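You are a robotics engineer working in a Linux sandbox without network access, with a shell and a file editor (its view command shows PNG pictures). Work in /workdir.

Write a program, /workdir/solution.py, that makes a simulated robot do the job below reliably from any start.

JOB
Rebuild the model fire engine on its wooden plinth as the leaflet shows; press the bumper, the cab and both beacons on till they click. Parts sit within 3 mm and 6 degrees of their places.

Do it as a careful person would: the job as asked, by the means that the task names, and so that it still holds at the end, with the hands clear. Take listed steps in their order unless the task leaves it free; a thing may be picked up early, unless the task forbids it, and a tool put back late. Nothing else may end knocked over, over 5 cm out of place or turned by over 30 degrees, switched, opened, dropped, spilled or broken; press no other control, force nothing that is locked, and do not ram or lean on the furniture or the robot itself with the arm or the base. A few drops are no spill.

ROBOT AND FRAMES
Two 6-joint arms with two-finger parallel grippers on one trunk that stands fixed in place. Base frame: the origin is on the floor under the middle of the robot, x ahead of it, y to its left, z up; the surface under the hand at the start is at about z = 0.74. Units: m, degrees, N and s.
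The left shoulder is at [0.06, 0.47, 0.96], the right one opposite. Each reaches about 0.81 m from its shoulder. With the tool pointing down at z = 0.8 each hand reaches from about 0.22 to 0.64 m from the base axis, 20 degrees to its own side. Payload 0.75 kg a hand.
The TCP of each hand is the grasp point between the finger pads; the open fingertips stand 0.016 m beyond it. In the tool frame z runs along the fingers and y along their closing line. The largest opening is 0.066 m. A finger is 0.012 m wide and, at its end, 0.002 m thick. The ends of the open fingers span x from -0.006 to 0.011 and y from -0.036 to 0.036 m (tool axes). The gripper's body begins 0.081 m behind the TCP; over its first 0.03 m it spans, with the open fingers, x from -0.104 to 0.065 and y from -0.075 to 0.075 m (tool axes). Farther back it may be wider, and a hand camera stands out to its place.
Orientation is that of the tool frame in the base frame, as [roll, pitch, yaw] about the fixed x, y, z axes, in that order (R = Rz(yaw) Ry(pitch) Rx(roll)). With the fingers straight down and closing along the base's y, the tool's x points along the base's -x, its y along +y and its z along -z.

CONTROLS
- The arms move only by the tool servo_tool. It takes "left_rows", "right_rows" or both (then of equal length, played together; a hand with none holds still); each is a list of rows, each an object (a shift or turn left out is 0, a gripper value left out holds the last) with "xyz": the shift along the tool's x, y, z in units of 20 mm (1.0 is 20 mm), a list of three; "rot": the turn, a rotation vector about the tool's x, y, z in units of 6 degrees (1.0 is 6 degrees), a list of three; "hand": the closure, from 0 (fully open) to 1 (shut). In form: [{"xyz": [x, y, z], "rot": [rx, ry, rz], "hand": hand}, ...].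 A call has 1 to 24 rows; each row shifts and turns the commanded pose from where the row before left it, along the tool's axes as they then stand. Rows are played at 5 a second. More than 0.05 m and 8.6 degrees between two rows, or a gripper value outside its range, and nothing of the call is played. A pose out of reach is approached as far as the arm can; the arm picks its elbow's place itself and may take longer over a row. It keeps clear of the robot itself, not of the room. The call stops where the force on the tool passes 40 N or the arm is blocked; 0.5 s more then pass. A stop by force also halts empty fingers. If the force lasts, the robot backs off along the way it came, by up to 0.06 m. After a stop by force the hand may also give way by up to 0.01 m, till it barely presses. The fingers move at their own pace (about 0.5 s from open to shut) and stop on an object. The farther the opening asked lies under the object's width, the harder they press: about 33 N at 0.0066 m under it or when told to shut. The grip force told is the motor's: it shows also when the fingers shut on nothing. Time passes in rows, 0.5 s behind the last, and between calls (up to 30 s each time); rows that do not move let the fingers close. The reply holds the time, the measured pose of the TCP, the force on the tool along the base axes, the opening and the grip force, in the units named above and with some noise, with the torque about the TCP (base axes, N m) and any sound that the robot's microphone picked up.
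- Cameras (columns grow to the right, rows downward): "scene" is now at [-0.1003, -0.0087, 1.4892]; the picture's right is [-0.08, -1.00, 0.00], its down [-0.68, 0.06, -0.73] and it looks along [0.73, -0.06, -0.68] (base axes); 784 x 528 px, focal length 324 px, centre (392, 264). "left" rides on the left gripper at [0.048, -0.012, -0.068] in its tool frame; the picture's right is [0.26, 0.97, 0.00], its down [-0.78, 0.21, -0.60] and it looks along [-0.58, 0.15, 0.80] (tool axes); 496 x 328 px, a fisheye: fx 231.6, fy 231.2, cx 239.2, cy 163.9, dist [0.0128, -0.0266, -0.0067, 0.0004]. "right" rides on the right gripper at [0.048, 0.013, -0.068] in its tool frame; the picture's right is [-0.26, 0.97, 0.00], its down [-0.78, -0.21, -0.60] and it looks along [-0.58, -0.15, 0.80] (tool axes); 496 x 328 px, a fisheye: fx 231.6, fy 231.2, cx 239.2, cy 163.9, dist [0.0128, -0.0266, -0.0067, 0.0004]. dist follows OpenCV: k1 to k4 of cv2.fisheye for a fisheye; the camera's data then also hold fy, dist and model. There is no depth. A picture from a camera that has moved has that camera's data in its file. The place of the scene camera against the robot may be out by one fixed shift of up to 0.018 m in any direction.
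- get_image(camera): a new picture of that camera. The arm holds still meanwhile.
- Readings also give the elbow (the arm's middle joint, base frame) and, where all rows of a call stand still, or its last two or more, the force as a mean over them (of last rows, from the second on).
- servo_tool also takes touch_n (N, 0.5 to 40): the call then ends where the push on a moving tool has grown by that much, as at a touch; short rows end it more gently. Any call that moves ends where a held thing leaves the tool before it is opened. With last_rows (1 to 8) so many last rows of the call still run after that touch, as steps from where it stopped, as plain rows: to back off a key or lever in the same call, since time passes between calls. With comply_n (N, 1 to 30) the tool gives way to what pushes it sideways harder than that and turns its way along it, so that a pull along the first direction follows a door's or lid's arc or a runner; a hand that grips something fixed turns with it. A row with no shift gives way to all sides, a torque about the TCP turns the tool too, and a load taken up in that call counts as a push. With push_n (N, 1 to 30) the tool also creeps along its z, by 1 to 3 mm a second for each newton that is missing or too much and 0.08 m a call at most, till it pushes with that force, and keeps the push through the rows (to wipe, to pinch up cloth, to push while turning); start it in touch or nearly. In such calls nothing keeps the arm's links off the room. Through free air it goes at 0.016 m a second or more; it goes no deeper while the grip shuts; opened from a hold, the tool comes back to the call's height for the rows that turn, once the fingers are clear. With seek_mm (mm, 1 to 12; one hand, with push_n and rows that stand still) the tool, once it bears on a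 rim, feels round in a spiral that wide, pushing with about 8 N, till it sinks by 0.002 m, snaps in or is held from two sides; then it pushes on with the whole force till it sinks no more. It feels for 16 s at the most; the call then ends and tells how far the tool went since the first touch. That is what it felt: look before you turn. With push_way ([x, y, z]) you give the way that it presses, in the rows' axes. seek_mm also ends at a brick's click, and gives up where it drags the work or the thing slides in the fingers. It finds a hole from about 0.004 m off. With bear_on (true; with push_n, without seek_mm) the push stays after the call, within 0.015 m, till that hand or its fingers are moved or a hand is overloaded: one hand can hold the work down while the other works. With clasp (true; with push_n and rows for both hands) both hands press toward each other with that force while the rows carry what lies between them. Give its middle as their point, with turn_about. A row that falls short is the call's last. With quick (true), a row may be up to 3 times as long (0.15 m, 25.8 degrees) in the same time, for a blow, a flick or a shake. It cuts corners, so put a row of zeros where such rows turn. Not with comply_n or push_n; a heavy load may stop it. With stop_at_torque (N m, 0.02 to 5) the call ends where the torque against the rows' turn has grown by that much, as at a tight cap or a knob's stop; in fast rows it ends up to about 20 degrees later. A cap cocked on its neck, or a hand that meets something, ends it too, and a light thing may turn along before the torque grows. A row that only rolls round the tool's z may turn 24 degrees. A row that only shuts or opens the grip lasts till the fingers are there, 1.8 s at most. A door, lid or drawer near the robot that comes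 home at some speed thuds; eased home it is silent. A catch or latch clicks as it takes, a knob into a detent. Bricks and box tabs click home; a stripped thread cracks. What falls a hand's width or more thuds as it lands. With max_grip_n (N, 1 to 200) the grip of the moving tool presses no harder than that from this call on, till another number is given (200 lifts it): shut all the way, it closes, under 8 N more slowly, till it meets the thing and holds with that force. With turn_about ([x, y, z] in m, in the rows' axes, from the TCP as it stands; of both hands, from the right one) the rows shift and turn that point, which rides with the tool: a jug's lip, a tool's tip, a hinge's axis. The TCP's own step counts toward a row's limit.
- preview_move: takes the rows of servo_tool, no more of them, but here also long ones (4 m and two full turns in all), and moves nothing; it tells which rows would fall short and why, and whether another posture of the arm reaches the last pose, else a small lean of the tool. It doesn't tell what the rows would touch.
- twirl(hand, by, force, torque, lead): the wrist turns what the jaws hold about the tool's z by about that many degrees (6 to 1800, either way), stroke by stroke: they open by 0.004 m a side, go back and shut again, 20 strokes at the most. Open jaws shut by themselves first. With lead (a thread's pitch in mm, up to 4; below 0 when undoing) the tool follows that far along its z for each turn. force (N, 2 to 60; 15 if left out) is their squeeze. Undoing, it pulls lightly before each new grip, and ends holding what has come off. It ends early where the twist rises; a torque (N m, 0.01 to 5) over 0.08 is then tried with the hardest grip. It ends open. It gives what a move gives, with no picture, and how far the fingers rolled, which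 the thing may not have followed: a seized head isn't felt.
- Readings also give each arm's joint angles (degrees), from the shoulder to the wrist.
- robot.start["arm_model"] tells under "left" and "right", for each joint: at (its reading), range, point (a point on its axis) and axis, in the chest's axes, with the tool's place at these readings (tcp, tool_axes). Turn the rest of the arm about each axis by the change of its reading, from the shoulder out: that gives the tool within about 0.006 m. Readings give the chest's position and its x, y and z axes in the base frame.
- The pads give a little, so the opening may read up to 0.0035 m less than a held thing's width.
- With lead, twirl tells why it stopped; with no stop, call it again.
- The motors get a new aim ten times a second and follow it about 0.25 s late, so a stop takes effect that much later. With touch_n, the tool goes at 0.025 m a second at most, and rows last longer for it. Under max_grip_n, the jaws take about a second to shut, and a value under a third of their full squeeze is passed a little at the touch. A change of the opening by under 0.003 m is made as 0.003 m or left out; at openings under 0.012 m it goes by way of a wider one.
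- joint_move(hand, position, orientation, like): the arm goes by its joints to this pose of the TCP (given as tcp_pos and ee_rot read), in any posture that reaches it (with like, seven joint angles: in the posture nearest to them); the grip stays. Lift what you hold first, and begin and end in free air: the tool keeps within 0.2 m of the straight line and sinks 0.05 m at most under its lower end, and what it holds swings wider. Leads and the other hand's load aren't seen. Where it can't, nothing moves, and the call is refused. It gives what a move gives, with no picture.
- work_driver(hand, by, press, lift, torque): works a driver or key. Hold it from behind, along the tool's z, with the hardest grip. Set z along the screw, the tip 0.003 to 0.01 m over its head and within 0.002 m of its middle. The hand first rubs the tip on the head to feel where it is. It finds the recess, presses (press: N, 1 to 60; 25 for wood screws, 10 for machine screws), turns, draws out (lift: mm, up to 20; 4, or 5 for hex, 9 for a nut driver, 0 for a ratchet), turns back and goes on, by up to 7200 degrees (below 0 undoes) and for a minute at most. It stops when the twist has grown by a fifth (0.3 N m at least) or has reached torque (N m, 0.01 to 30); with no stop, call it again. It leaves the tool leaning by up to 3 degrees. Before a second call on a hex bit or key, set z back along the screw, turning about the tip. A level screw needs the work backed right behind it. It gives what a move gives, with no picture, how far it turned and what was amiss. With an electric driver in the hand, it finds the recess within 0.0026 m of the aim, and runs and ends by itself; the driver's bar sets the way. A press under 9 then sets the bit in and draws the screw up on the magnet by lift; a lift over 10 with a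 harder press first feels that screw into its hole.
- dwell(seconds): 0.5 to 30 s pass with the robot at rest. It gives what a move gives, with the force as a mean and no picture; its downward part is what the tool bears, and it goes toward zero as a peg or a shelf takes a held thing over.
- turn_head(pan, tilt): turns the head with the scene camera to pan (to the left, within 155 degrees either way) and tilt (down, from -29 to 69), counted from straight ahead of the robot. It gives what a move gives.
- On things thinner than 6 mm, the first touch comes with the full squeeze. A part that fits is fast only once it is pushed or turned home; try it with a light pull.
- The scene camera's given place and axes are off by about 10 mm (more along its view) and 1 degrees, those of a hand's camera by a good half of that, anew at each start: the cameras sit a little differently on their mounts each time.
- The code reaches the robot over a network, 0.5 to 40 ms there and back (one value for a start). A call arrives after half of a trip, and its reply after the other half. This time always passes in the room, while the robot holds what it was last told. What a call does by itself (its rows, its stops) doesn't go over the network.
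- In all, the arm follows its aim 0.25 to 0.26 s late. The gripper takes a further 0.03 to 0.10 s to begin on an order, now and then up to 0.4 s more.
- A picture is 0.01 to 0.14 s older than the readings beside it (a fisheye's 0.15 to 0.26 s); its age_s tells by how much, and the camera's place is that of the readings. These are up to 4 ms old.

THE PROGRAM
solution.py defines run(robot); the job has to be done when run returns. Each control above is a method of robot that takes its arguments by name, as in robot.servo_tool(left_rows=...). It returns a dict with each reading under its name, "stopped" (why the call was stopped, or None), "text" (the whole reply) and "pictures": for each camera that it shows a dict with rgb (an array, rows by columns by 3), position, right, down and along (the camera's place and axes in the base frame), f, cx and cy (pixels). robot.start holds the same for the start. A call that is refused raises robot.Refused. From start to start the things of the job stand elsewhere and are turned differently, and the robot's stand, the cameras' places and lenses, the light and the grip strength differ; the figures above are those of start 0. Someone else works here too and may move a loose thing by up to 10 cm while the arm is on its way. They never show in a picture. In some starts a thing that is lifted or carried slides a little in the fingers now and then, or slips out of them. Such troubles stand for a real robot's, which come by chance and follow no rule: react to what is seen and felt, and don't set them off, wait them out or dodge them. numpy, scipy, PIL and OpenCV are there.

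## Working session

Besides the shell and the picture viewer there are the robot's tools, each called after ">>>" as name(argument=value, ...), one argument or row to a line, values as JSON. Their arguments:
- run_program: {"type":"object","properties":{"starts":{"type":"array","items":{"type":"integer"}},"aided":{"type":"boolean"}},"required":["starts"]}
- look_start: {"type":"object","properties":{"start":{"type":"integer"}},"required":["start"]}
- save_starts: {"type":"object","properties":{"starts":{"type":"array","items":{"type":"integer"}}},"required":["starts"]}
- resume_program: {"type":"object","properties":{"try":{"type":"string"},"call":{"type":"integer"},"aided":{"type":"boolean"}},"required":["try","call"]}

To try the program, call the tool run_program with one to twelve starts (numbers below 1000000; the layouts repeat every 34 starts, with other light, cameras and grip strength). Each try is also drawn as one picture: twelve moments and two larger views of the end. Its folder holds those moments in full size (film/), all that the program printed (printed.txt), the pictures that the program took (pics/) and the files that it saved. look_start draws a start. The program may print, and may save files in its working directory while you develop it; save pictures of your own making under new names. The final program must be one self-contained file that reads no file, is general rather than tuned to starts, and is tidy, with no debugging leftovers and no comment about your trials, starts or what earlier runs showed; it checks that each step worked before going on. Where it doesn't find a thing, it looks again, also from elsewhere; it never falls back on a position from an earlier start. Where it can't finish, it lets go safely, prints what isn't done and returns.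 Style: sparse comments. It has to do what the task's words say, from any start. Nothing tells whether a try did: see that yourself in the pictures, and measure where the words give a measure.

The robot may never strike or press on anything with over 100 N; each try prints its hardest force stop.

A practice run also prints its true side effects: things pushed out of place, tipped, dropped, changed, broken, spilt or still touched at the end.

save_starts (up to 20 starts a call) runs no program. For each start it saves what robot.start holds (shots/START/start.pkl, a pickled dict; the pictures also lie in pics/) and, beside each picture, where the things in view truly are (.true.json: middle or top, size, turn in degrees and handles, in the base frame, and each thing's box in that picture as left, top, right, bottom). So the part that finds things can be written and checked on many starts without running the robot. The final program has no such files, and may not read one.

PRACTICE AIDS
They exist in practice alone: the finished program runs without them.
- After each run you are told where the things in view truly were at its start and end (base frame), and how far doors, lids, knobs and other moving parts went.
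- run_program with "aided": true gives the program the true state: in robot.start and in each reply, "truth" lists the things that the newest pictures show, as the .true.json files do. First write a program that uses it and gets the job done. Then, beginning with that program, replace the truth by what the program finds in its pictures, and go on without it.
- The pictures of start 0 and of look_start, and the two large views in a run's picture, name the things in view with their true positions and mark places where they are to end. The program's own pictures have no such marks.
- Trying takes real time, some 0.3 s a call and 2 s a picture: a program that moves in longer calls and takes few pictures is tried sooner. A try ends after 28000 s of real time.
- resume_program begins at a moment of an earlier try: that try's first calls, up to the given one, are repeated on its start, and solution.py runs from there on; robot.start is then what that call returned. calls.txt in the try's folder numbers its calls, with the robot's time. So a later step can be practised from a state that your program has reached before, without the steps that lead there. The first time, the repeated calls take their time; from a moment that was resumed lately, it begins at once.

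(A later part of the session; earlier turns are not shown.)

```bash
cd /workdir && sed -n 19,42p runs/042_start201/notes.txt | cut -c1-260; cat fin.py; cat src/k_look.py
```

```text
[145] CKPT bumper
[145] PLAN bumper left cost 1.5 width 22.6 opening 38.6 [ 56.26 325.99   8.68] -> [ 72.51 164.4   31.03] True [-0.11  0.07 -0.99]
[148]    locate 41 -0.06 -0.03 0.01 0.00 -0.00 0.14 share 0.77 TRUTH [-0.  -0.7 -0.4] yaw 0 tilt 0/0
[148]    locate 41 0.20 0.19 0.00 -0.00 -0.00 -0.61 share 0.67 TRUTH [-0.2 -0.9 -0.4] yaw 1 tilt 0/0
[148]    likeness 1.52 False
[154]    locate 42 0.07 0.04 0.00 0.00 0.00 -0.09 share 0.73 TRUTH [-0.1 -0.7 -0.4] yaw 0 tilt 0/0
[164]    gripped 21.7 22.9
[166]    held 43 -0.38 0.44 -0.06 -0.13 0.01 0.02 0.67
[167]    astray 0.50 0.41 1.69 0.06 0.01 -0.08 [0.49 0.42 1.69]
[169]    >> servo_tool stopped in row 7 (left hand): the held thing left the tool; the commanded pose is now the measured one []
[170] TROUBLE bumper the bumper slipped out
[171] CKPT bumper
[171] find 0 missing ['bumper'] []
[175]    looked at [ 70. 250.   5.]
[189]       try [ 71.8 163.7  41.2] [0.01 0.11 0.99] [ 0.01 -1.  ] score 2983 area 3740 share 0.69 red 0.00 gap -5.2
[189]       try [ 70.3 163.9  44.9] [0.02 0.03 1.  ] [-0. -1.] score 2828 area 3494 share 0.72 red 0.00 gap -2.4
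[189]       try [ 73.9 163.7  41.2] [-0.    0.06  1.  ] [ 0.01 -1.  ] score 2771 area 3356 share 0.73 red 0.00 gap -5.1
[189]       try [ 72.2 163.7  41.3] [ 0. -0.  1.] [ 0. -1.] score 2830 area 3372 share 0.77 red 0.00 gap -5.3
[189]    SALVAGE bumper [45, 46, 47, 48] (([ 70.3 , 163.93,  44.93]), ([0.02, 0.03, 1.  ]), (1.5246669047808048), 1)
[200]    look left 51 True -0.17 0.19 -1.56 0.10 0.18 -0.04
[203]       try [ 72.2 163.7  41.3] [-0.01  0.    1.  ] [ 0. -1.] score 6895 area 8721 share 0.76 red 0.00 gap -5.3
[203]    SALVAGE closer bumper [49, 50, 51, 52] None
[203] find 1 missing ['bumper'] []
[207]    looked at [172. 148.  -3.]
# last truth of every part against its seat: fin.py glob
from dev import *
N={'bumper':'front bumper','headlight panel':'headlight panel','siren':'siren','bell':'brass bell','interior':'cab interior','cab':'fire engine cab','left beacon':'amber beacon','right beacon':'amber beacon','cradle':'boom cradle','engine cover':'engine cover','ladder':'yellow ladder','locker':'tool locker','turret':'boom turret','main boom':'main boom','basket boom':'basket boom','basket':'rescue basket','chassis':'fire engine chassis'}
for d in sorted(sum((glob.glob('runs/%s*/log.pkl'%a) for a in sys.argv[1:]),[])):
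    log=pickle.load(open(d,'rb'))['log']; tr={}; got={}; seats={'chassis':np.zeros(3)}
    for name,kind,car,at in STEPS: seats[name]=seats[car]+at
    for _,_,r in log:
        for t in r.get('truth') or []:
            tr[t['name']]=t
        for t in r.get('truth') or []:
            for name,kind,car,at in STEPS:
                if N[name]==t['name'] and N['chassis'] in tr:
                    c=tr[N['chassis']]; e=(np.array(t['centre'])-c['centre'])*1000@rz(c['yaw']*DEG)-(seats[name]+kind.shape.middle-CHASSIS.shape.middle)
                    if 'beacon' in name and np.abs(e).max()>10 and name in got: continue
                    fold=360/len(kind.spins); got[name]=(e,(t['yaw']-c['yaw']+fold/2)%fold-fold/2 if not kind.round else 0,t.get('tilt',0))
    bad=['%s %s yaw %.0f tilt %s'%(k,e.round(1),y,t) for k,(e,y,t) in got.items() if np.linalg.norm(e)>2.6 or abs(y)>3 or t>2]
    print(d[5:-8],len(got),'snaps',sum('snap' in (r.get('heard') or '') for _,_,r in log),'maxerr %.1f'%max(np.linalg.norm(e) for e,_,_ in got.values()),bad)


# Looking round

# Views of the left half of the table: the spot looked at, the distance, the heading and the tilt.
SURVEY = [(-120, 370, 215, 0, 10), (40, 400, 215, 20, 15), (250, 400, 230, 0, 42), (270, 270, 240, -20, 45),
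          (130, 300, 200, -30, 25), (90, 90, 260, -45, 25), (-60, 10, 230, -70, 35), (-110, 170, 200, -100, 10),
          (20, 210, 200, -60, 15), (-20, 300, 190, -40, 30)]
TALLEST = 62.0


class Bench:
    """The two arms and what they have seen."""

    def __init__(self, robot):
        self.robot, self.scene = robot, Scene()
        self.arms = [Arm(robot, side, pose(), self.scene) for side in ("left", "right")]
        self.built, self.clues, self.examined = {}, [], []

    @property
    def loose(self):
        placed = [*self.built.values(), *(arm.load.thing for arm in self.arms if arm.load)]
        return [thing for thing in self.scene.things if thing.kind and thing not in placed]

    def lose(self, thing, near):
        self.scene.things.remove(thing)
        self.clues.append(np.r_[near[:2], 0])

    def look(self, arm, but=None):
        """A new picture. Parts that it shows to have left their places are forgotten."""
        pic = arm.appraise(arm.look())
        for thing in self.loose:
            if thing is not but and thing.gone(pic):
                note("   GONE", thing.kind.name, thing.centre, pic.n)
                self.lose(thing, thing.centre)
        return pic

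    def note_strays(self, pic, near):
        """Takes anything unknown on the board near this spot for a clue, once."""
        for cells in blobs([self.scene.unexplained(pic)]):
            cells = cells[cells[:, 2] > 0]
            if len(cells) > 40 and np.linalg.norm(cells - near, axis=1).min() < 110 and all(
                    np.linalg.norm(cells - spot, axis=1).min() > 10 for spot in self.examined):
                note("   STRAY", cells.mean(0), len(cells), pic.n)
                self.examined.append(cells[len(cells) // 2])
                self.clues.append(self.examined[-1])

    def get_bearings(self):
        """Takes the arms out of the head's view, and finds the board and what stands round it."""
        for arm in self.arms:
            arm.jump(inverse(arm.shoulder, raised(arm.reading, max(1000 - arm.reading[2, 3], 5)))[0])
            count = int(np.linalg.norm(offset(forward(arm.shoulder, arm.home), arm.reading)[:3]) / 30) + 2
            arm.parked = arm.play(np.linspace(arm.q, arm.home, count) - sag(arm.home))
        for pan, tilt in ((-4, 52), (10, 45), (-20, 45), (0, 62)):
            self.robot.turn_head(pan=pan, tilt=tilt)
            self.robot.dwell(seconds=0.5)
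            self.overview = Picture(self.robot.get_image(camera="scene")["pictures"]["scene"])
            board = find_board(self.overview)
            if board is not None:
                break
        else:
            raise Defeat("the work board isn't in sight")
        for arm in self.arms:
            arm.cal = Calibration(arm.shoulder, arm.mount, inv(board))
        self.overview.T = inv(fit_board(self.overview, board)) @ self.overview.told
        self.easel, self.scene.midline = Thing(EASEL, find_easel(self.overview)), inv(board)[1, 3]
        self.scene.things += [self.easel, Thing(WALL, pose()), Thing(FOOT, inv(board))]

    def park(self, but=None):
        for arm in self.arms:
            if arm is not but and not arm.parked:
                arm.travel(arm.tool_at(arm.home))
                arm.parked = True

    def survey(self):
        """Pictures of the whole table. They also tell how each arm truly stands and where its fingers are."""
        everything, self.scene.floor = [], TALLEST
        for arm in self.arms:
            self.park(but=arm)
            arm.grip(OPEN)
            pictures = []
            for x, y, distance, heading, tilt in SURVEY:
                _, tool = arm.vantage(np.array([x, arm.outward * y, 0]), distance, lambda headings, tilts: (
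                    wrap(headings - arm.outward * heading * DEG) / 0.5) ** 2 + ((tilts - tilt * DEG) / 0.2) ** 2)
                if tool is not None and arm.route(arm.tool, tool):
                    arm.travel(tool)
                    pictures.append(arm.look())
            if arm.cal.sightings < 3:
                raise Defeat("the %s camera can't make out the board" % arm.side)
            arm.grip(20)
            arm.fit_fingers(pictures[-4:] + [arm.look()])
            arm.grip(OPEN)
            pictures = [pic for pic in pictures if pic.sure or pic.sightings >= 3]
            for pic in pictures:
                arm.mask_fingers(pic)
            arm.appraise(*pictures)
            everything += pictures
        self.scene.floor = TABLE
        prior = spread(np.array([15, 15, 0.1]), np.array([0.1, 0.1, 4]))
        self.easel.T = self.scene.fit(self.easel, everything + [self.overview], prior, reaches=(9, 7, 5, 3, 2))[0]
        return everything

    def view(self, target, distance, tilt, earlier=(), wary=False, across=(0, 0, 0)):
        """A new picture of the target, across this direction and unlike the earlier ones; None if no hand gets there.

        A wary hand keeps high enough to pass over parts that haven't been found.
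        """
        def wish(headings, tilts):
            sight = np.c_[np.cos(headings) * np.sin(tilts), np.sin(headings) * np.sin(tilts), -np.cos(tilts)]
            return ((tilts - tilt * DEG) / 0.25) ** 2 + 12 * (sight @ across) ** 2 + sum(
                4 * np.exp(4 * (sight @ unit(target - pic.T[:3, 3]) - 1)) for pic in earlier)

        self.scene.floor = TALLEST if wary else TABLE
        if wary and self.built:
            top = max(apply(thing.T, thing.shape.corners)[:, 2].max() for thing in self.built.values())
            self.scene.hazards = [Thing(HEADROOM, raised(self.built["chassis"].T, top))]
        try:
            ways = [(*arm.vantage(target, distance, wish), arm) for arm in self.arms]
            _, tool, arm = min(ways, key=lambda way: way[0] + 2 * way[2].parked + 5 * bool(way[2].load))
            if tool is None:
                return None
            self.park(but=arm)
            arm.travel(tool)
        except Trouble:
            return None
        finally:
            self.scene.floor, self.scene.hazards = TABLE, []
        return self.look(arm)

    def salvage(self, kinds, along):
        """Looks from all round for parts that have fallen onto the model, this far along it."""
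        spot, pictures = self.scene.top(apply(self.built["chassis"].T, (along, 0, 0))), []
        for tilt in (10, 40, 40, 40):
            pictures += filter(None, [self.view(spot, 190, tilt, pictures, wary=True)])
        for kind in kinds if pictures else ():
            thing, closer = find_fallen(self.scene, kind, pictures, spot, 130), []
            note("   SALVAGE", kind.name, [p.n for p in pictures], thing and (thing.centre, thing.T[2, :3], thing.merit, thing.lead))
            if not thing or thing.merit < 0.5:
                continue
            with self.scene.sharing([thing]):
                for tilt in (20, 45, 45, 45):
                    closer += filter(None, [self.view(thing.centre, max(115, kind.shape.radius + 50), tilt, closer, across=thing.length / 2)])
            thing = find_fallen(self.scene, kind, pictures + closer, thing.centre, kind.shape.radius + 10)
            note("   SALVAGE closer", kind.name, [p.n for p in closer], thing and (thing.centre, thing.T[2, :3], thing.merit, thing.lead))
            if thing and thing.merit > 0.7:
                self.scene.things.append(thing)

    def find(self, kinds, pictures=()):
        """Looks round, first where the clues lead, till a part of each of these kinds is made out beyond doubt."""
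        looked = [spot for i, spot in enumerate(self.clues) if all(np.linalg.norm(spot - other) > 80 for other in self.clues[:i])]
        pictures = [*pictures, *filter(None, [self.view(spot, 220, 15, wary=True) for spot in looked])]

        def weights(xy):
            def round_about(spot, radius):
                return np.exp(-((xy - spot[:2]) ** 2).sum(-1) / radius ** 2)

            weight = np.where((xy[..., 0] < 340) & (np.abs(xy[..., 1]) < 480), 1.0, 0.1)
            weight *= 0.02 + sum(round_about(spot, 140) for spot in self.clues)
            return weight * np.prod([1 - 0.9 * round_about(spot, 50) for spot in looked], 0)

        def sights(thing, distance=200, central=0.95):
            return [pic for pic in pictures if np.linalg.norm(pic.T[:3, 3] - thing.centre) < distance
                    and pic.shows(pic.project(thing.centre)) and pic.T[:3, 2] @ unit(thing.centre - pic.T[:3, 3]) > central]

        # Where along the model to look for what stays missing, by the turns that are left then.
        salvages = {14: -130, 12: 130, 10: 0} if self.built else {}
        for x, y, _ in (apply(inv(self.built["chassis"].T), clue) for clue in self.clues):
            if abs(x) < 240 and abs(y) < 110:
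                salvages[23] = np.clip(x, -150, 150)
        for turns_left in range(24, -1, -1):
            found = self.scene.detect(kinds, pictures, 0.8 if turns_left > 18 else 0.67)
            # A part that was moved between the pictures shows only in the latest ones.
            if not found and len(pictures) > 4 and (found := self.scene.detect(kinds, pictures[-4:], 1.1)):
                pictures = pictures[-4:]
            if turns_left in salvages and self.scene.missing(kinds):
                self.salvage(self.scene.missing(kinds), salvages[turns_left])
            doubtful = [thing for thing in found if len(sights(thing)) < 3 * thing.doubtful + (thing.lead < 0.08)
                        or len(sights(thing, 350, 0.7)) < 3]
            missing, sure = self.scene.missing(kinds), set(self.scene.things) - set(doubtful)
            note("find", len(pictures), "missing", [k.name for k in missing], [(t.kind.name, t.centre.round(), round(t.merit, 2), round(t.lead, 2)) for t in doubtful])
            if not turns_left or not missing and not doubtful:
                break
            views = [self.view(thing.centre, max(125, thing.shape.radius + 70), 42, sights(thing), across=thing.length)
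                     for thing in sorted(doubtful, key=lambda thing: thing.centre[1])]
            if missing:
                target = self.scene.unseen(pictures, weights)
                earlier = [pic for pic in pictures if pic.shows(pic.project(target))][-2:]
                views.append(self.view(target, 200, 15, earlier, wary=True))
                looked.append(target)
                note("   looked at", target)
            elif not any(views):
                break
            pictures = pictures[-34:] if sure <= set(self.scene.things) else []
            pictures += filter(None, views)
            self.scene.things = [thing for thing in self.scene.things if thing not in doubtful]
        self.clues = []
```

```bash
cd /workdir && cat src/g_scene.py src/g_stray.py
```

```text
# What is known of the table

class Thing:
    def __init__(self, shape, T, kind=None):
        self.shape, self.T, self.kind = shape, T, kind
        self.pictures, self.merit, self.lead, self.fallen = [], 2.0, 1.0, False

    @property
    def centre(self):
        return apply(self.T, self.shape.middle)

    @property
    def doubtful(self):
        return self.merit < 1.2 or self.lead < 0.15

    def gone(self, pic):
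        """Whether the picture shows the bare table where it is thought to lie."""
        if apply(self.T, self.shape.corners)[:, 2].min() > 3 or sharpness(pic, self.centre) < 0.25:
            return False
        evidence = evidence_at(pic, apply(self.T, self.shape.aspect(self.T, pic.T[:3, 3], 200)[0]), ANY)
        return (evidence < -0.5).sum() > max(0.25 * len(evidence), 0.45 * np.count_nonzero(evidence))

    @property
    def length(self):
        """The direction of its longer side, or nothing for a round thing."""
        return self.T[:3, self.shape.size[:2].argmax()] * (np.ptp(self.shape.size[:2]) > 1)


class Scene:
    def __init__(self):
        self.board = Thing(Shape([block(MAT, *BOARD, (TABLE, 0))], 2), pose())
        self.things, self.hazards, self.midline, self.floor = [self.board], [], 0.0, TABLE

    @contextlib.contextmanager
    def sharing(self, things):
        """Counts these things in for a while."""
        self.things += things
        try:
            yield
        finally:
            self.things = [thing for thing in self.things if thing not in things]

    def gap(self, shape, T, skip=(), within=12.0):
        """How far the shape at T is from the table and all on it, told up to 'within'."""
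        best = min(apply(T, shape.corners)[:, 2].min() - self.floor, within)
        centre = apply(T, shape.middle)
        for thing in self.things + self.hazards:
            if thing not in skip and np.linalg.norm(thing.centre - centre) < thing.shape.radius + shape.radius + best:
                best = min(best, gap_between(shape, T, thing.shape, thing.T, within))
        return best

    def hand_gap(self, tool, opening, skip=(), within=12.0):
        fingers = min(self.gap(FINGER, T, skip, within) for T in finger_poses(tool, opening))
        return min(fingers, self.gap(BODY, tool, skip, within + 4) - 4)

    def blocks(self, eye, target):
        """Whether anything but what lies at the target stands in the line of sight."""
        end = target + 12 * unit(eye - target)
        return any(thing.shape.hides(apply(inv(thing.T), eye), apply(inv(thing.T), [end]))[0]
                   for thing in self.things[1:] if np.linalg.norm(thing.centre - target) > 5)

    def screens(self, thing, eye):
        """The things that may stand between the eye and this one."""
        sight, out = thing.centre - eye, []
        for other in self.things[1:]:
            t = np.clip((other.centre - eye) @ sight / (sight @ sight), 0, 1)
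            if other is not thing and np.linalg.norm(eye + t * sight - other.centre) < other.shape.radius + thing.shape.radius:
                out.append((other.shape, other.T))
        return out

    def hidden(self, thing, pic):
        """Where in the picture other things stand before this one."""
        mask, eye = pic.covered(thing.shape.solids, thing.T), pic.T[:3, 3]
        rays = pic.ray(pic.pixels[mask]) @ pic.T[:3, :3].T
        own, *others = (shape.cast(apply(inv(T), eye), rays @ T[:3, :3])[0]
                        for shape, T in [(thing.shape, thing.T), *self.screens(thing, eye)])
        mask[mask] = np.isfinite(own) & (np.min([own, *others], 0) < own - 1)
        return grown(mask, 3)

    def fit(self, thing, pictures, prior, **options):
        views = [(pic, np.eye(4), self.screens(thing, pic.T[:3, 3])) for pic in pictures]
        return fit_shape(thing.shape, thing.T, views, prior, **options)

    def refit(self, thing, pictures, prior, reaches=(3, 2), stride=2.5):
        """Moves the thing to its best fit, also trying from places beside it. Gives the share of its outline that is met."""
        T, _, share = self.fit(thing, pictures, prior, reaches=reaches)
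        for _ in range(3):
            tries = []
            for axis, sign in itertools.product(np.argsort(np.abs(T[2, :3]))[:2], (1, -1)):
                thing.T = T @ pose(sign * stride * np.eye(3)[axis])
                for reach in ((4, 3), (2,)):
                    thing.T, _, met = self.fit(thing, pictures, prior, reaches=reach)
                tries.append((met, thing.T))
            met, best = max(tries, key=lambda pair: pair[0])
            if met < np.clip(0.8, share + 0.07, share + 0.25):
                break
            share, T = met, best
        thing.T = T
        return share

    def unexplained(self, pic, skip=()):
        """The picture without the things that are known."""
        free = pic.free
        for thing in self.things[1:]:
            if thing not in skip:
                free = free & ~grown(pic.covered(thing.shape.solids, thing.T), 4 if thing.kind else 9)
        view = pic.seen_from(pic.T, free)
        view.whole = pic
        return view

    def view_of(self, thing, pic):
        return (self.against if thing.fallen else self.unexplained)(pic, [thing])

    def likeness(self, thing, pic):
        """How well a picture bears out that the thing lies where it is thought to."""
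        (score,), (area,) = colour_score(thing.shape, [thing.T], [self.view_of(thing, pic)])
        return score / max(area, 1) + self.fit(thing, [pic], spread(0.01, 0.01), reaches=(2,))[2]

    def cast(self, eye, rays, things):
        """Depth and paint where these rays meet these things, each given as (shape, pose), or else the table."""
        depths, paints = np.full(len(rays), np.inf), np.full(len(rays), TOP)
        for shape, T in things:
            depth, paint, normal = shape.cast(apply(inv(T), eye), rays @ T[:3, :3])
            paint = shining(paint, normal, rays @ T[:3, :3], T[2, :3])
            depths, paints = np.minimum(depth, depths), np.where(depth < depths, paint, paints)
        return depths, paints

    def top(self, spot):
        """The highest point of what stands at this spot."""
        return spot + UP * (300 - self.cast(spot + UP * 300, -UP[None], [(thing.shape, thing.T) for thing in self.things])[0][0])

    def against(self, pic, skip=()):
        """The picture with the depth of what is known, and evidence that tells each paint from the one that should be there."""
        view, expected = self.unexplained(pic, [thing for thing in self.things if thing.kind]), np.full(pic.free.shape, TOP)
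        view.depth = np.zeros(pic.free.shape, np.float32)
        view.depth[view.free], expected[view.free] = self.cast(pic.T[:3, 3], pic.ray(pic.pixels[view.free]) @ pic.T[:3, :3].T, [
            (thing.shape, thing.T) for thing in self.things if thing not in skip])
        colour = (tints(pic) - pic.mat).astype(np.float32)
        logs = np.log([likelihood(paint, colour) + 0.3 for paint in LOOKS])
        usual = np.max([np.where(grown((expected == paint) | (expected == MIRROR), 2), logs[paint], -9) for paint in LOOKS], 0)
        view.evidence = np.tanh((np.dstack([*logs[:ANY], logs[:ANY].max(0)]) - usual[..., None]) / 3)
        return view

    def favours(self, pic, thing, A, B=None):
        """From -1 to 1, how much better the picture's colours suit the thing at A than at B, or than its absence."""
        places = [T for T in (A, B) if T is not None]
        cover = np.any([pic.covered(thing.shape.solids, T) for T in places], 0) & pic.free
        uv, eye = pic.pixels[cover][thinned(cover.sum(), 1500)], pic.T[:3, 3]
        rays = pic.ray(uv) @ pic.T[:3, :3].T
        others = [(other.shape, other.T) for other in self.things if other is not thing]
        a, b = (self.cast(eye, rays, others + [(thing.shape, T)] * (T is not None))[1] for T in (A, B))
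        i = np.flatnonzero((a != b) & (np.minimum(a, b) >= 0))
        colour = sample(tints(pic), uv) - pic.mat
        logs = np.log([likelihood(paint, colour) + 0.3 for paint in LOOKS])
        return np.tanh((logs[a[i], i] - logs[b[i], i]) / 3).sum() / (len(i) + 10)

    def unseen(self, pictures, weights):
        """Where to look next: at what lies unexplained, else at the table that has been seen least."""
        cells, evidence, seen = plan_view([self.unexplained(pic) for pic in pictures])
        need = weights(cells[..., :2]) * (np.maximum(1 - seen / 0.4, 0) + 60 * (evidence > 0.25))
        for thing in self.things[1:]:
            need *= thing.shape.distance(apply(inv(thing.T), cells.reshape(-1, 3)), 9).reshape(need.shape) > 8
        need = blur(need, 30 / CELL)
        return cells.reshape(-1, 3)[need.argmax()]

    def weigh(self, kind, peaks, views):
        """A loose part fitted from each of these poses, and from those that it is easily taken for."""
        pictures, fits = [view.whole for view in views], []
        starts = [climb(kind.shape, resting(kind.shape, T), views) for T in peaks]
        starts += [T @ mistake for T in [T for T in starts if T[2, 2] > 0.9][:1] for mistake in kind.mistakes]
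        for T in starts:
            fit = Thing(kind.shape, None, kind)
            for reaches in ((5, 3), (3, 2)):
                fit.T = resting(kind.shape, T)
                T, _, fit.share = self.fit(fit, pictures, rest_prior(fit, 3, 8), reaches=reaches)
            (fit.score,), (fit.area,) = colour_score(kind.shape, [T], views)
            fit.T, fit.pictures, fit.red = T, pictures, red_match(kind.shape, T, views)
            fits.append(fit)
        return fits

    def explain(self, kinds, cells, views):
        """The best fit of each kind that may be what lies on these cells."""
        centre, size, _ = cv2.minAreaRect(cells[:, :2].astype(np.float32))
        views = best_views(views, cells[thinned(len(cells), 50)], 4 + (max(size) > 150) * 2)
        hues = sum(np.maximum(evidence_at(pic, cells[:, None], np.arange(ANY)), 0).sum(0) for pic in views)
        peaks = {}
        for kind in kinds:
            length = kind.shape.size.max()
            if 0.3 * max(size) < length < 2.2 * max(size) + 10 and hues[kind.paints].max() > 0.5 * hues.max():
                peaks[kind] = search(kind, views, np.array(centre), min(8 + abs(max(size) - length) / 2, 60))
        least = max([0.62 * found[0][0] for found in peaks.values()] + [10])
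        fits = [self.weigh(kind, [T for score, T in found[:16] if score > least], views) for kind, found in peaks.items()]
        return [champion(some, max(fit.area for fit in sum(fits, []))) for some in fits if some]

    def missing(self, kinds):
        return list((Counter(kinds) - Counter(thing.kind for thing in self.things)).elements())

    def detect(self, kinds, pictures, least):
        """Finds the missing parts of these kinds among what lies unexplained in the pictures, and adds them."""
        kinds, found, known = self.missing(kinds), [], {}
        views = [self.unexplained(pic) for pic in pictures if kinds]
        while kinds and views:
            patches = blobs(views)
            worth, fits = np.zeros((len(patches), len(kinds))), {}
            for i, cells in enumerate(patches):
                key = (*np.rint(cells.mean(0) / 2), len(cells) // 8)
                if key not in known:
                    known[key] = self.explain(set(kinds), cells, views)
                for fit, (j, kind) in itertools.product(known[key], enumerate(kinds)):
                    if fit.kind is kind and fit.merit > least and self.gap(fit.shape, fit.T, within=1) > -6:
                        worth[i, j], fits[i, j] = (fit.merit - 0.6) * fit.score ** 0.15, fit
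            chosen = [fits[pair] for pair in zip(*linear_sum_assignment(-worth)) if pair in fits]
            if not chosen:
                break
            bar = min(max(fit.merit for fit in chosen) - 0.15, 1.25)
            for fit in sorted(chosen, key=lambda fit: -fit.score):
                if fit.merit >= bar and all(gap_between(fit.shape, fit.T, other.shape, other.T, 1) > -2 for other in found):
                    self.things.append(fit)
                    found.append(fit)
                    kinds.remove(fit.kind)
                    for view in views:
                        view.free = view.free & ~grown(view.covered(fit.shape.solids, fit.T), 4)
                elif fit.merit >= bar:
                    fit.merit = 0
        return found


def champion(fits, area):
    """The best of a part's fits to a patch of this area. Its lead tells by how much it beats those in other poses."""
    most, ratings = max(fit.score for fit in fits), {}
    for fit in fits:
        outline = fit.share - 0.07 * (fit.T[2, 2] < 0.7) - 0.03 * (fit.T[2, 2] < -0.7)
        fit.merit = fit.score / max(area, 1) + outline
        ratings[fit] = fit.score / max(fit.area, most, 1) + outline + 0.6 * fit.red
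    best = max(fits, key=ratings.get)
    best.lead = min((ratings[best] - ratings[fit] for fit in fits if fit.kind.differ(fit.T, best.T)), default=1)
    return best


def resting(shape, T):
    """The pose in which a thing with T's lower face lies there: flat, or across the board's edge."""
    R, centre = tilt_to(T[:3, :3] @ upper_side(T)) @ T[:3, :3], apply(T, shape.middle)
    beyond = np.abs(centre[:2]) - BOARD
    tips = [np.eye(3)]
    if abs(beyond.max()) < shape.radius:
        away = unit(np.maximum(beyond, 0) if beyond.min() > 0 else np.eye(2)[beyond.argmax()]) * np.sign(centre[:2])
        length = R[:2, (shape.size * np.linalg.norm(R[:2], axis=0)).argmax()]
        tips += [turn(np.cross(UP, [*way, 0]) * a * DEG) for way in (away, length * np.sign(length @ away)) for a in range(1, 30)]
    points = (shape.probes - shape.middle) @ np.swapaxes(np.array(tips) @ R, 1, 2)
    out = (np.abs(points[..., :2] + centre[:2]) - BOARD).max(2)
    heights = (np.clip(-8 * out, TABLE, 0) - points[..., 2]).max(1)
    k = np.argmin(heights + (np.arange(len(tips)) > 0) * (1.5 if beyond.max() < -1 else 0.02))
    return pose([*centre[:2], heights[k]], tips[k] @ R) @ pose(-shape.middle)


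def rest_prior(thing, shift, angle):
    """How a thing at rest can be off: freely along the table, hardly at all in height and tilt."""
    beyond = (np.abs(thing.centre[:2]) - BOARD).max()
    if thing.fallen or np.abs(thing.T[2, :3]).max() < 0.9998 or abs(beyond) < 4:
        return spread(np.array([shift, shift, 1.0]), np.array([2.5, 2.5, angle]))
    return spread(np.array([shift, shift, 0.1]), np.array([0.1, 0.1, angle]))


def gap_between(a, A, b, B, within):
    relative = inv(B) @ A
    return min(b.distance(apply(relative, a.probes), within).min(), a.distance(apply(inv(relative), b.probes), within).min())


def find_board(pic):
    """The board's pose in the base frame, roughly, from the head's picture."""
    step, top = 4.0, 748.0
    x, y = np.meshgrid(np.arange(-100, 1000, step), np.arange(-800, 800, step))
    bright = blur(pic.rgb, 1.0).sum(2) > 1.5 * np.median(pic.rgb.sum(2)[pic.green]) if pic.green.any() else pic.green
    merit = np.where(pic.green, 1, np.where(bright, -0.7, 0)).astype(np.float32) * pic.free
    found = []
    for yaw in np.arange(-20, 20.1, 0.5) * DEG:
        cells = sample(merit, pic.project(np.stack([x, y, np.full_like(x, top)], 2) @ rz(yaw).T))
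        cover = cv2.blur(cells, tuple(int(n) for n in 2 * BOARD / step), borderType=cv2.BORDER_CONSTANT)
        best = cover > cover.max() - 0.002
        found.append((cover.max(), pose(rz(yaw) @ [x[best].mean(), y[best].mean(), top], rz(yaw))))
    cover, T = max(found, key=lambda pair: pair[0])
    return T if cover > 0.35 else None


def fit_board(pic, T):
    """Refines the board's pose by its outline, allowing for the play of the head camera's mount."""
    lever = np.eye(6)
    lever[:3, 3:] = np.cross(np.eye(3), T[:3, 3] - pic.T[:3, 3]).T
    doubt = lever @ np.linalg.inv(spread(12, 1.2)) @ lever.T + np.linalg.inv(spread(np.array([40, 40, 0.1]), np.array([0.01, 0.01, 5])))
    return fit_shape(Scene().board.shape, T, [(pic, np.eye(4), [])], np.linalg.inv(doubt), (10, 7, 5, 3, 2, 2), most=500)[0]


def find_easel(pic):
    """The pose of the leaflet's stand, by its print."""
    grey = np.log(pic.rgb.sum(2) + 30)
    printed = np.minimum(blur(np.abs(blur(grey, 0.6) - blur(grey, 2)), 2) / 0.025, 1)
    v, u = (a.ravel() for a in np.meshgrid(np.linspace(-0.09, 1.09, 14), np.linspace(-1.14, 1.14, 20)))
    weights = np.where((np.abs(u) < 1) & (np.abs(v - 0.5) < 0.5), 1, np.where(v > 0, -2, -0.5))
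    sheet = np.c_[v * SHEET[0], u * SHEET[1], v * SHEET[2]]
    feet = np.array(list(itertools.product(np.arange(170, 420, 6), np.arange(-250, 250, 6), [TABLE])))
    found = []
    for yaw in np.arange(-24, 25, 3) * DEG:
        scores = sample(printed, pic.project(sheet @ rz(yaw).T + feet[:, None])) @ weights
        found.append((scores.max(), pose(feet[scores.argmax()], rz(yaw))))
    return max(found, key=lambda pair: pair[0])[1]


# Parts that have fallen onto the model

SIGHTS = unit(np.array([d for d in itertools.product(range(-2, 3), repeat=3) if 2 in np.abs(d)]))


@functools.cache
def all_aspects(shape, count=40):
    """The shape's surface from each of SIGHTS, in as many samples, with its middle as the origin."""
    rows = []
    for sight in SIGHTS:
        points, paints, normals, each = shape.surface(sight, 2 * count)
        i = np.linspace(0, len(points) - 1, count).astype(int)
        rows.append((points[i] - shape.middle, paints[i], normals[i], each * len(points) / count))
    return [np.array(column) for column in zip(*rows)]


def tumbled_scores(shape, turns, centres, views):
    """For many poses at once: the area that looks like the shape, less what doesn't."""
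    points, paints, normals, areas = all_aspects(shape)
    scores = 0
    for pic in views:
        i = ((pic.T[:3, 3] - centres)[:, None] @ turns @ SIGHTS.T)[:, 0].argmax(1)
        looks = shining(paints[i], normals[i], -SIGHTS[i, None], turns[:, None, 2]) if MIRROR in paints else paints[i]
        evidence = evidence_at(pic, points[i] @ turns.transpose(0, 2, 1) + centres[:, None], looks) * (looks >= 0)
        scores = scores + sharpness(pic, centres) * areas[i] * evidence.sum(1)
    return scores


def tumble(kind, views, spots, carried, rng):
    """Throws the part at these spots, turned anyhow or much as it was carried, and lets the best throws creep uphill.

    Gives their poses, best first.
    """
    shape = kind.shape
    arms = np.sqrt(shape.size @ shape.size - shape.size ** 2) / 2
    turns = carried @ Rotation.from_quat(rng.normal(size=(8000, 4)) + np.outer(np.arange(8000) % 2, [0, 0, 0, 10])).as_matrix()
    centres = rng.choice(spots, len(turns)) + (turns @ (rng.uniform(-0.4, 0.4, (len(turns), 3, 1)) * shape.size[:, None]))[..., 0]
    scores = tumbled_scores(shape, turns, centres, views)
    for count, step in zip(np.geomspace(500, 60, 32).astype(int), np.geomspace(2 + shape.radius / 6, 0.7, 32)):
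        best = np.argsort(-scores)[:count]
        moves = rng.normal(size=(count, 8, 6)) * step * (rng.random((count, 8, 6)) < 0.5) * np.arange(8)[:, None] / 5
        turned = turns[best, None] @ Rotation.from_rotvec((moves[..., 3:] / arms).reshape(-1, 3)).as_matrix().reshape(count, 8, 3, 3)
        shifted = centres[best, None] + moves[..., :3] @ turns[best].transpose(0, 2, 1)
        scores = tumbled_scores(shape, turned.reshape(-1, 3, 3), shifted.reshape(-1, 3), views).reshape(count, 8)
        turns, centres, scores = (a[np.arange(count), scores.argmax(1)] for a in (turned, shifted, scores))
    return [pose(centres[i], turns[i]) @ pose(-shape.middle) for i in np.argsort(-scores)]


def find_fallen(scene, kind, pictures, near, reach):
    """The best fit of this part lying anyhow on the model, or against it, so near this spot; or None."""
    rng, shape = np.random.default_rng(len(pictures)), kind.shape
    spots = near + rng.uniform(-reach, reach, (200000, 3))
    spots = spots[spots[:, 2] > ground(spots)]
    gaps = np.min([thing.shape.distance(apply(inv(thing.T), spots), 20) for thing in scene.things if thing.kind], 0)
    spots = spots[(gaps > 1) & (gaps < 20)]
    if not len(spots):
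        return None
    views = [scene.against(pic) for pic in best_views(pictures, spots[:200], 6)]
    worth = sum(sharpness(pic, spots) * evidence_at(pic, spots[:, None], kind.paints).max(1) for pic in views)
    chassis, starts, fits = next(thing for thing in scene.things if thing.kind is CHASSIS), [], []
    for T in tumble(kind, views, spots[np.argsort(-worth)[:200]], chassis.T[:3, :3], rng):
        if len(starts) < 10 and all(kind.differ(T, S) for S in starts):
            starts.append(T)
    for T in starts:
        fit = Thing(shape, T, kind)
        fit.fallen, fit.pictures = True, [view.whole for view in views[:3]]
        for reaches in ((5, 3), (3, 2)):
            fit.share = scene.refit(fit, views, spread(2, 200 / shape.radius), reaches, shape.radius / 8)
        (fit.score,), (fit.area,) = colour_score(shape, [fit.T], views)
        fit.red = red_match(shape, fit.T, views)
        note("      try", fit.centre.round(1), fit.T[2, :3], fit.T[:2, 0], "score %.0f area %.0f share %.2f red %.2f gap %.1f" % (fit.score, fit.area, fit.share, fit.red, scene.gap(shape, fit.T)))
        if scene.gap(shape, fit.T) < 3 and scene.gap(shape, fit.T, [thing for thing in scene.things if thing.kind is INTERIOR]) > -2.5:
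            fits.append(fit)
    return champion(fits, max(fit.area for fit in fits)) if fits else None
```

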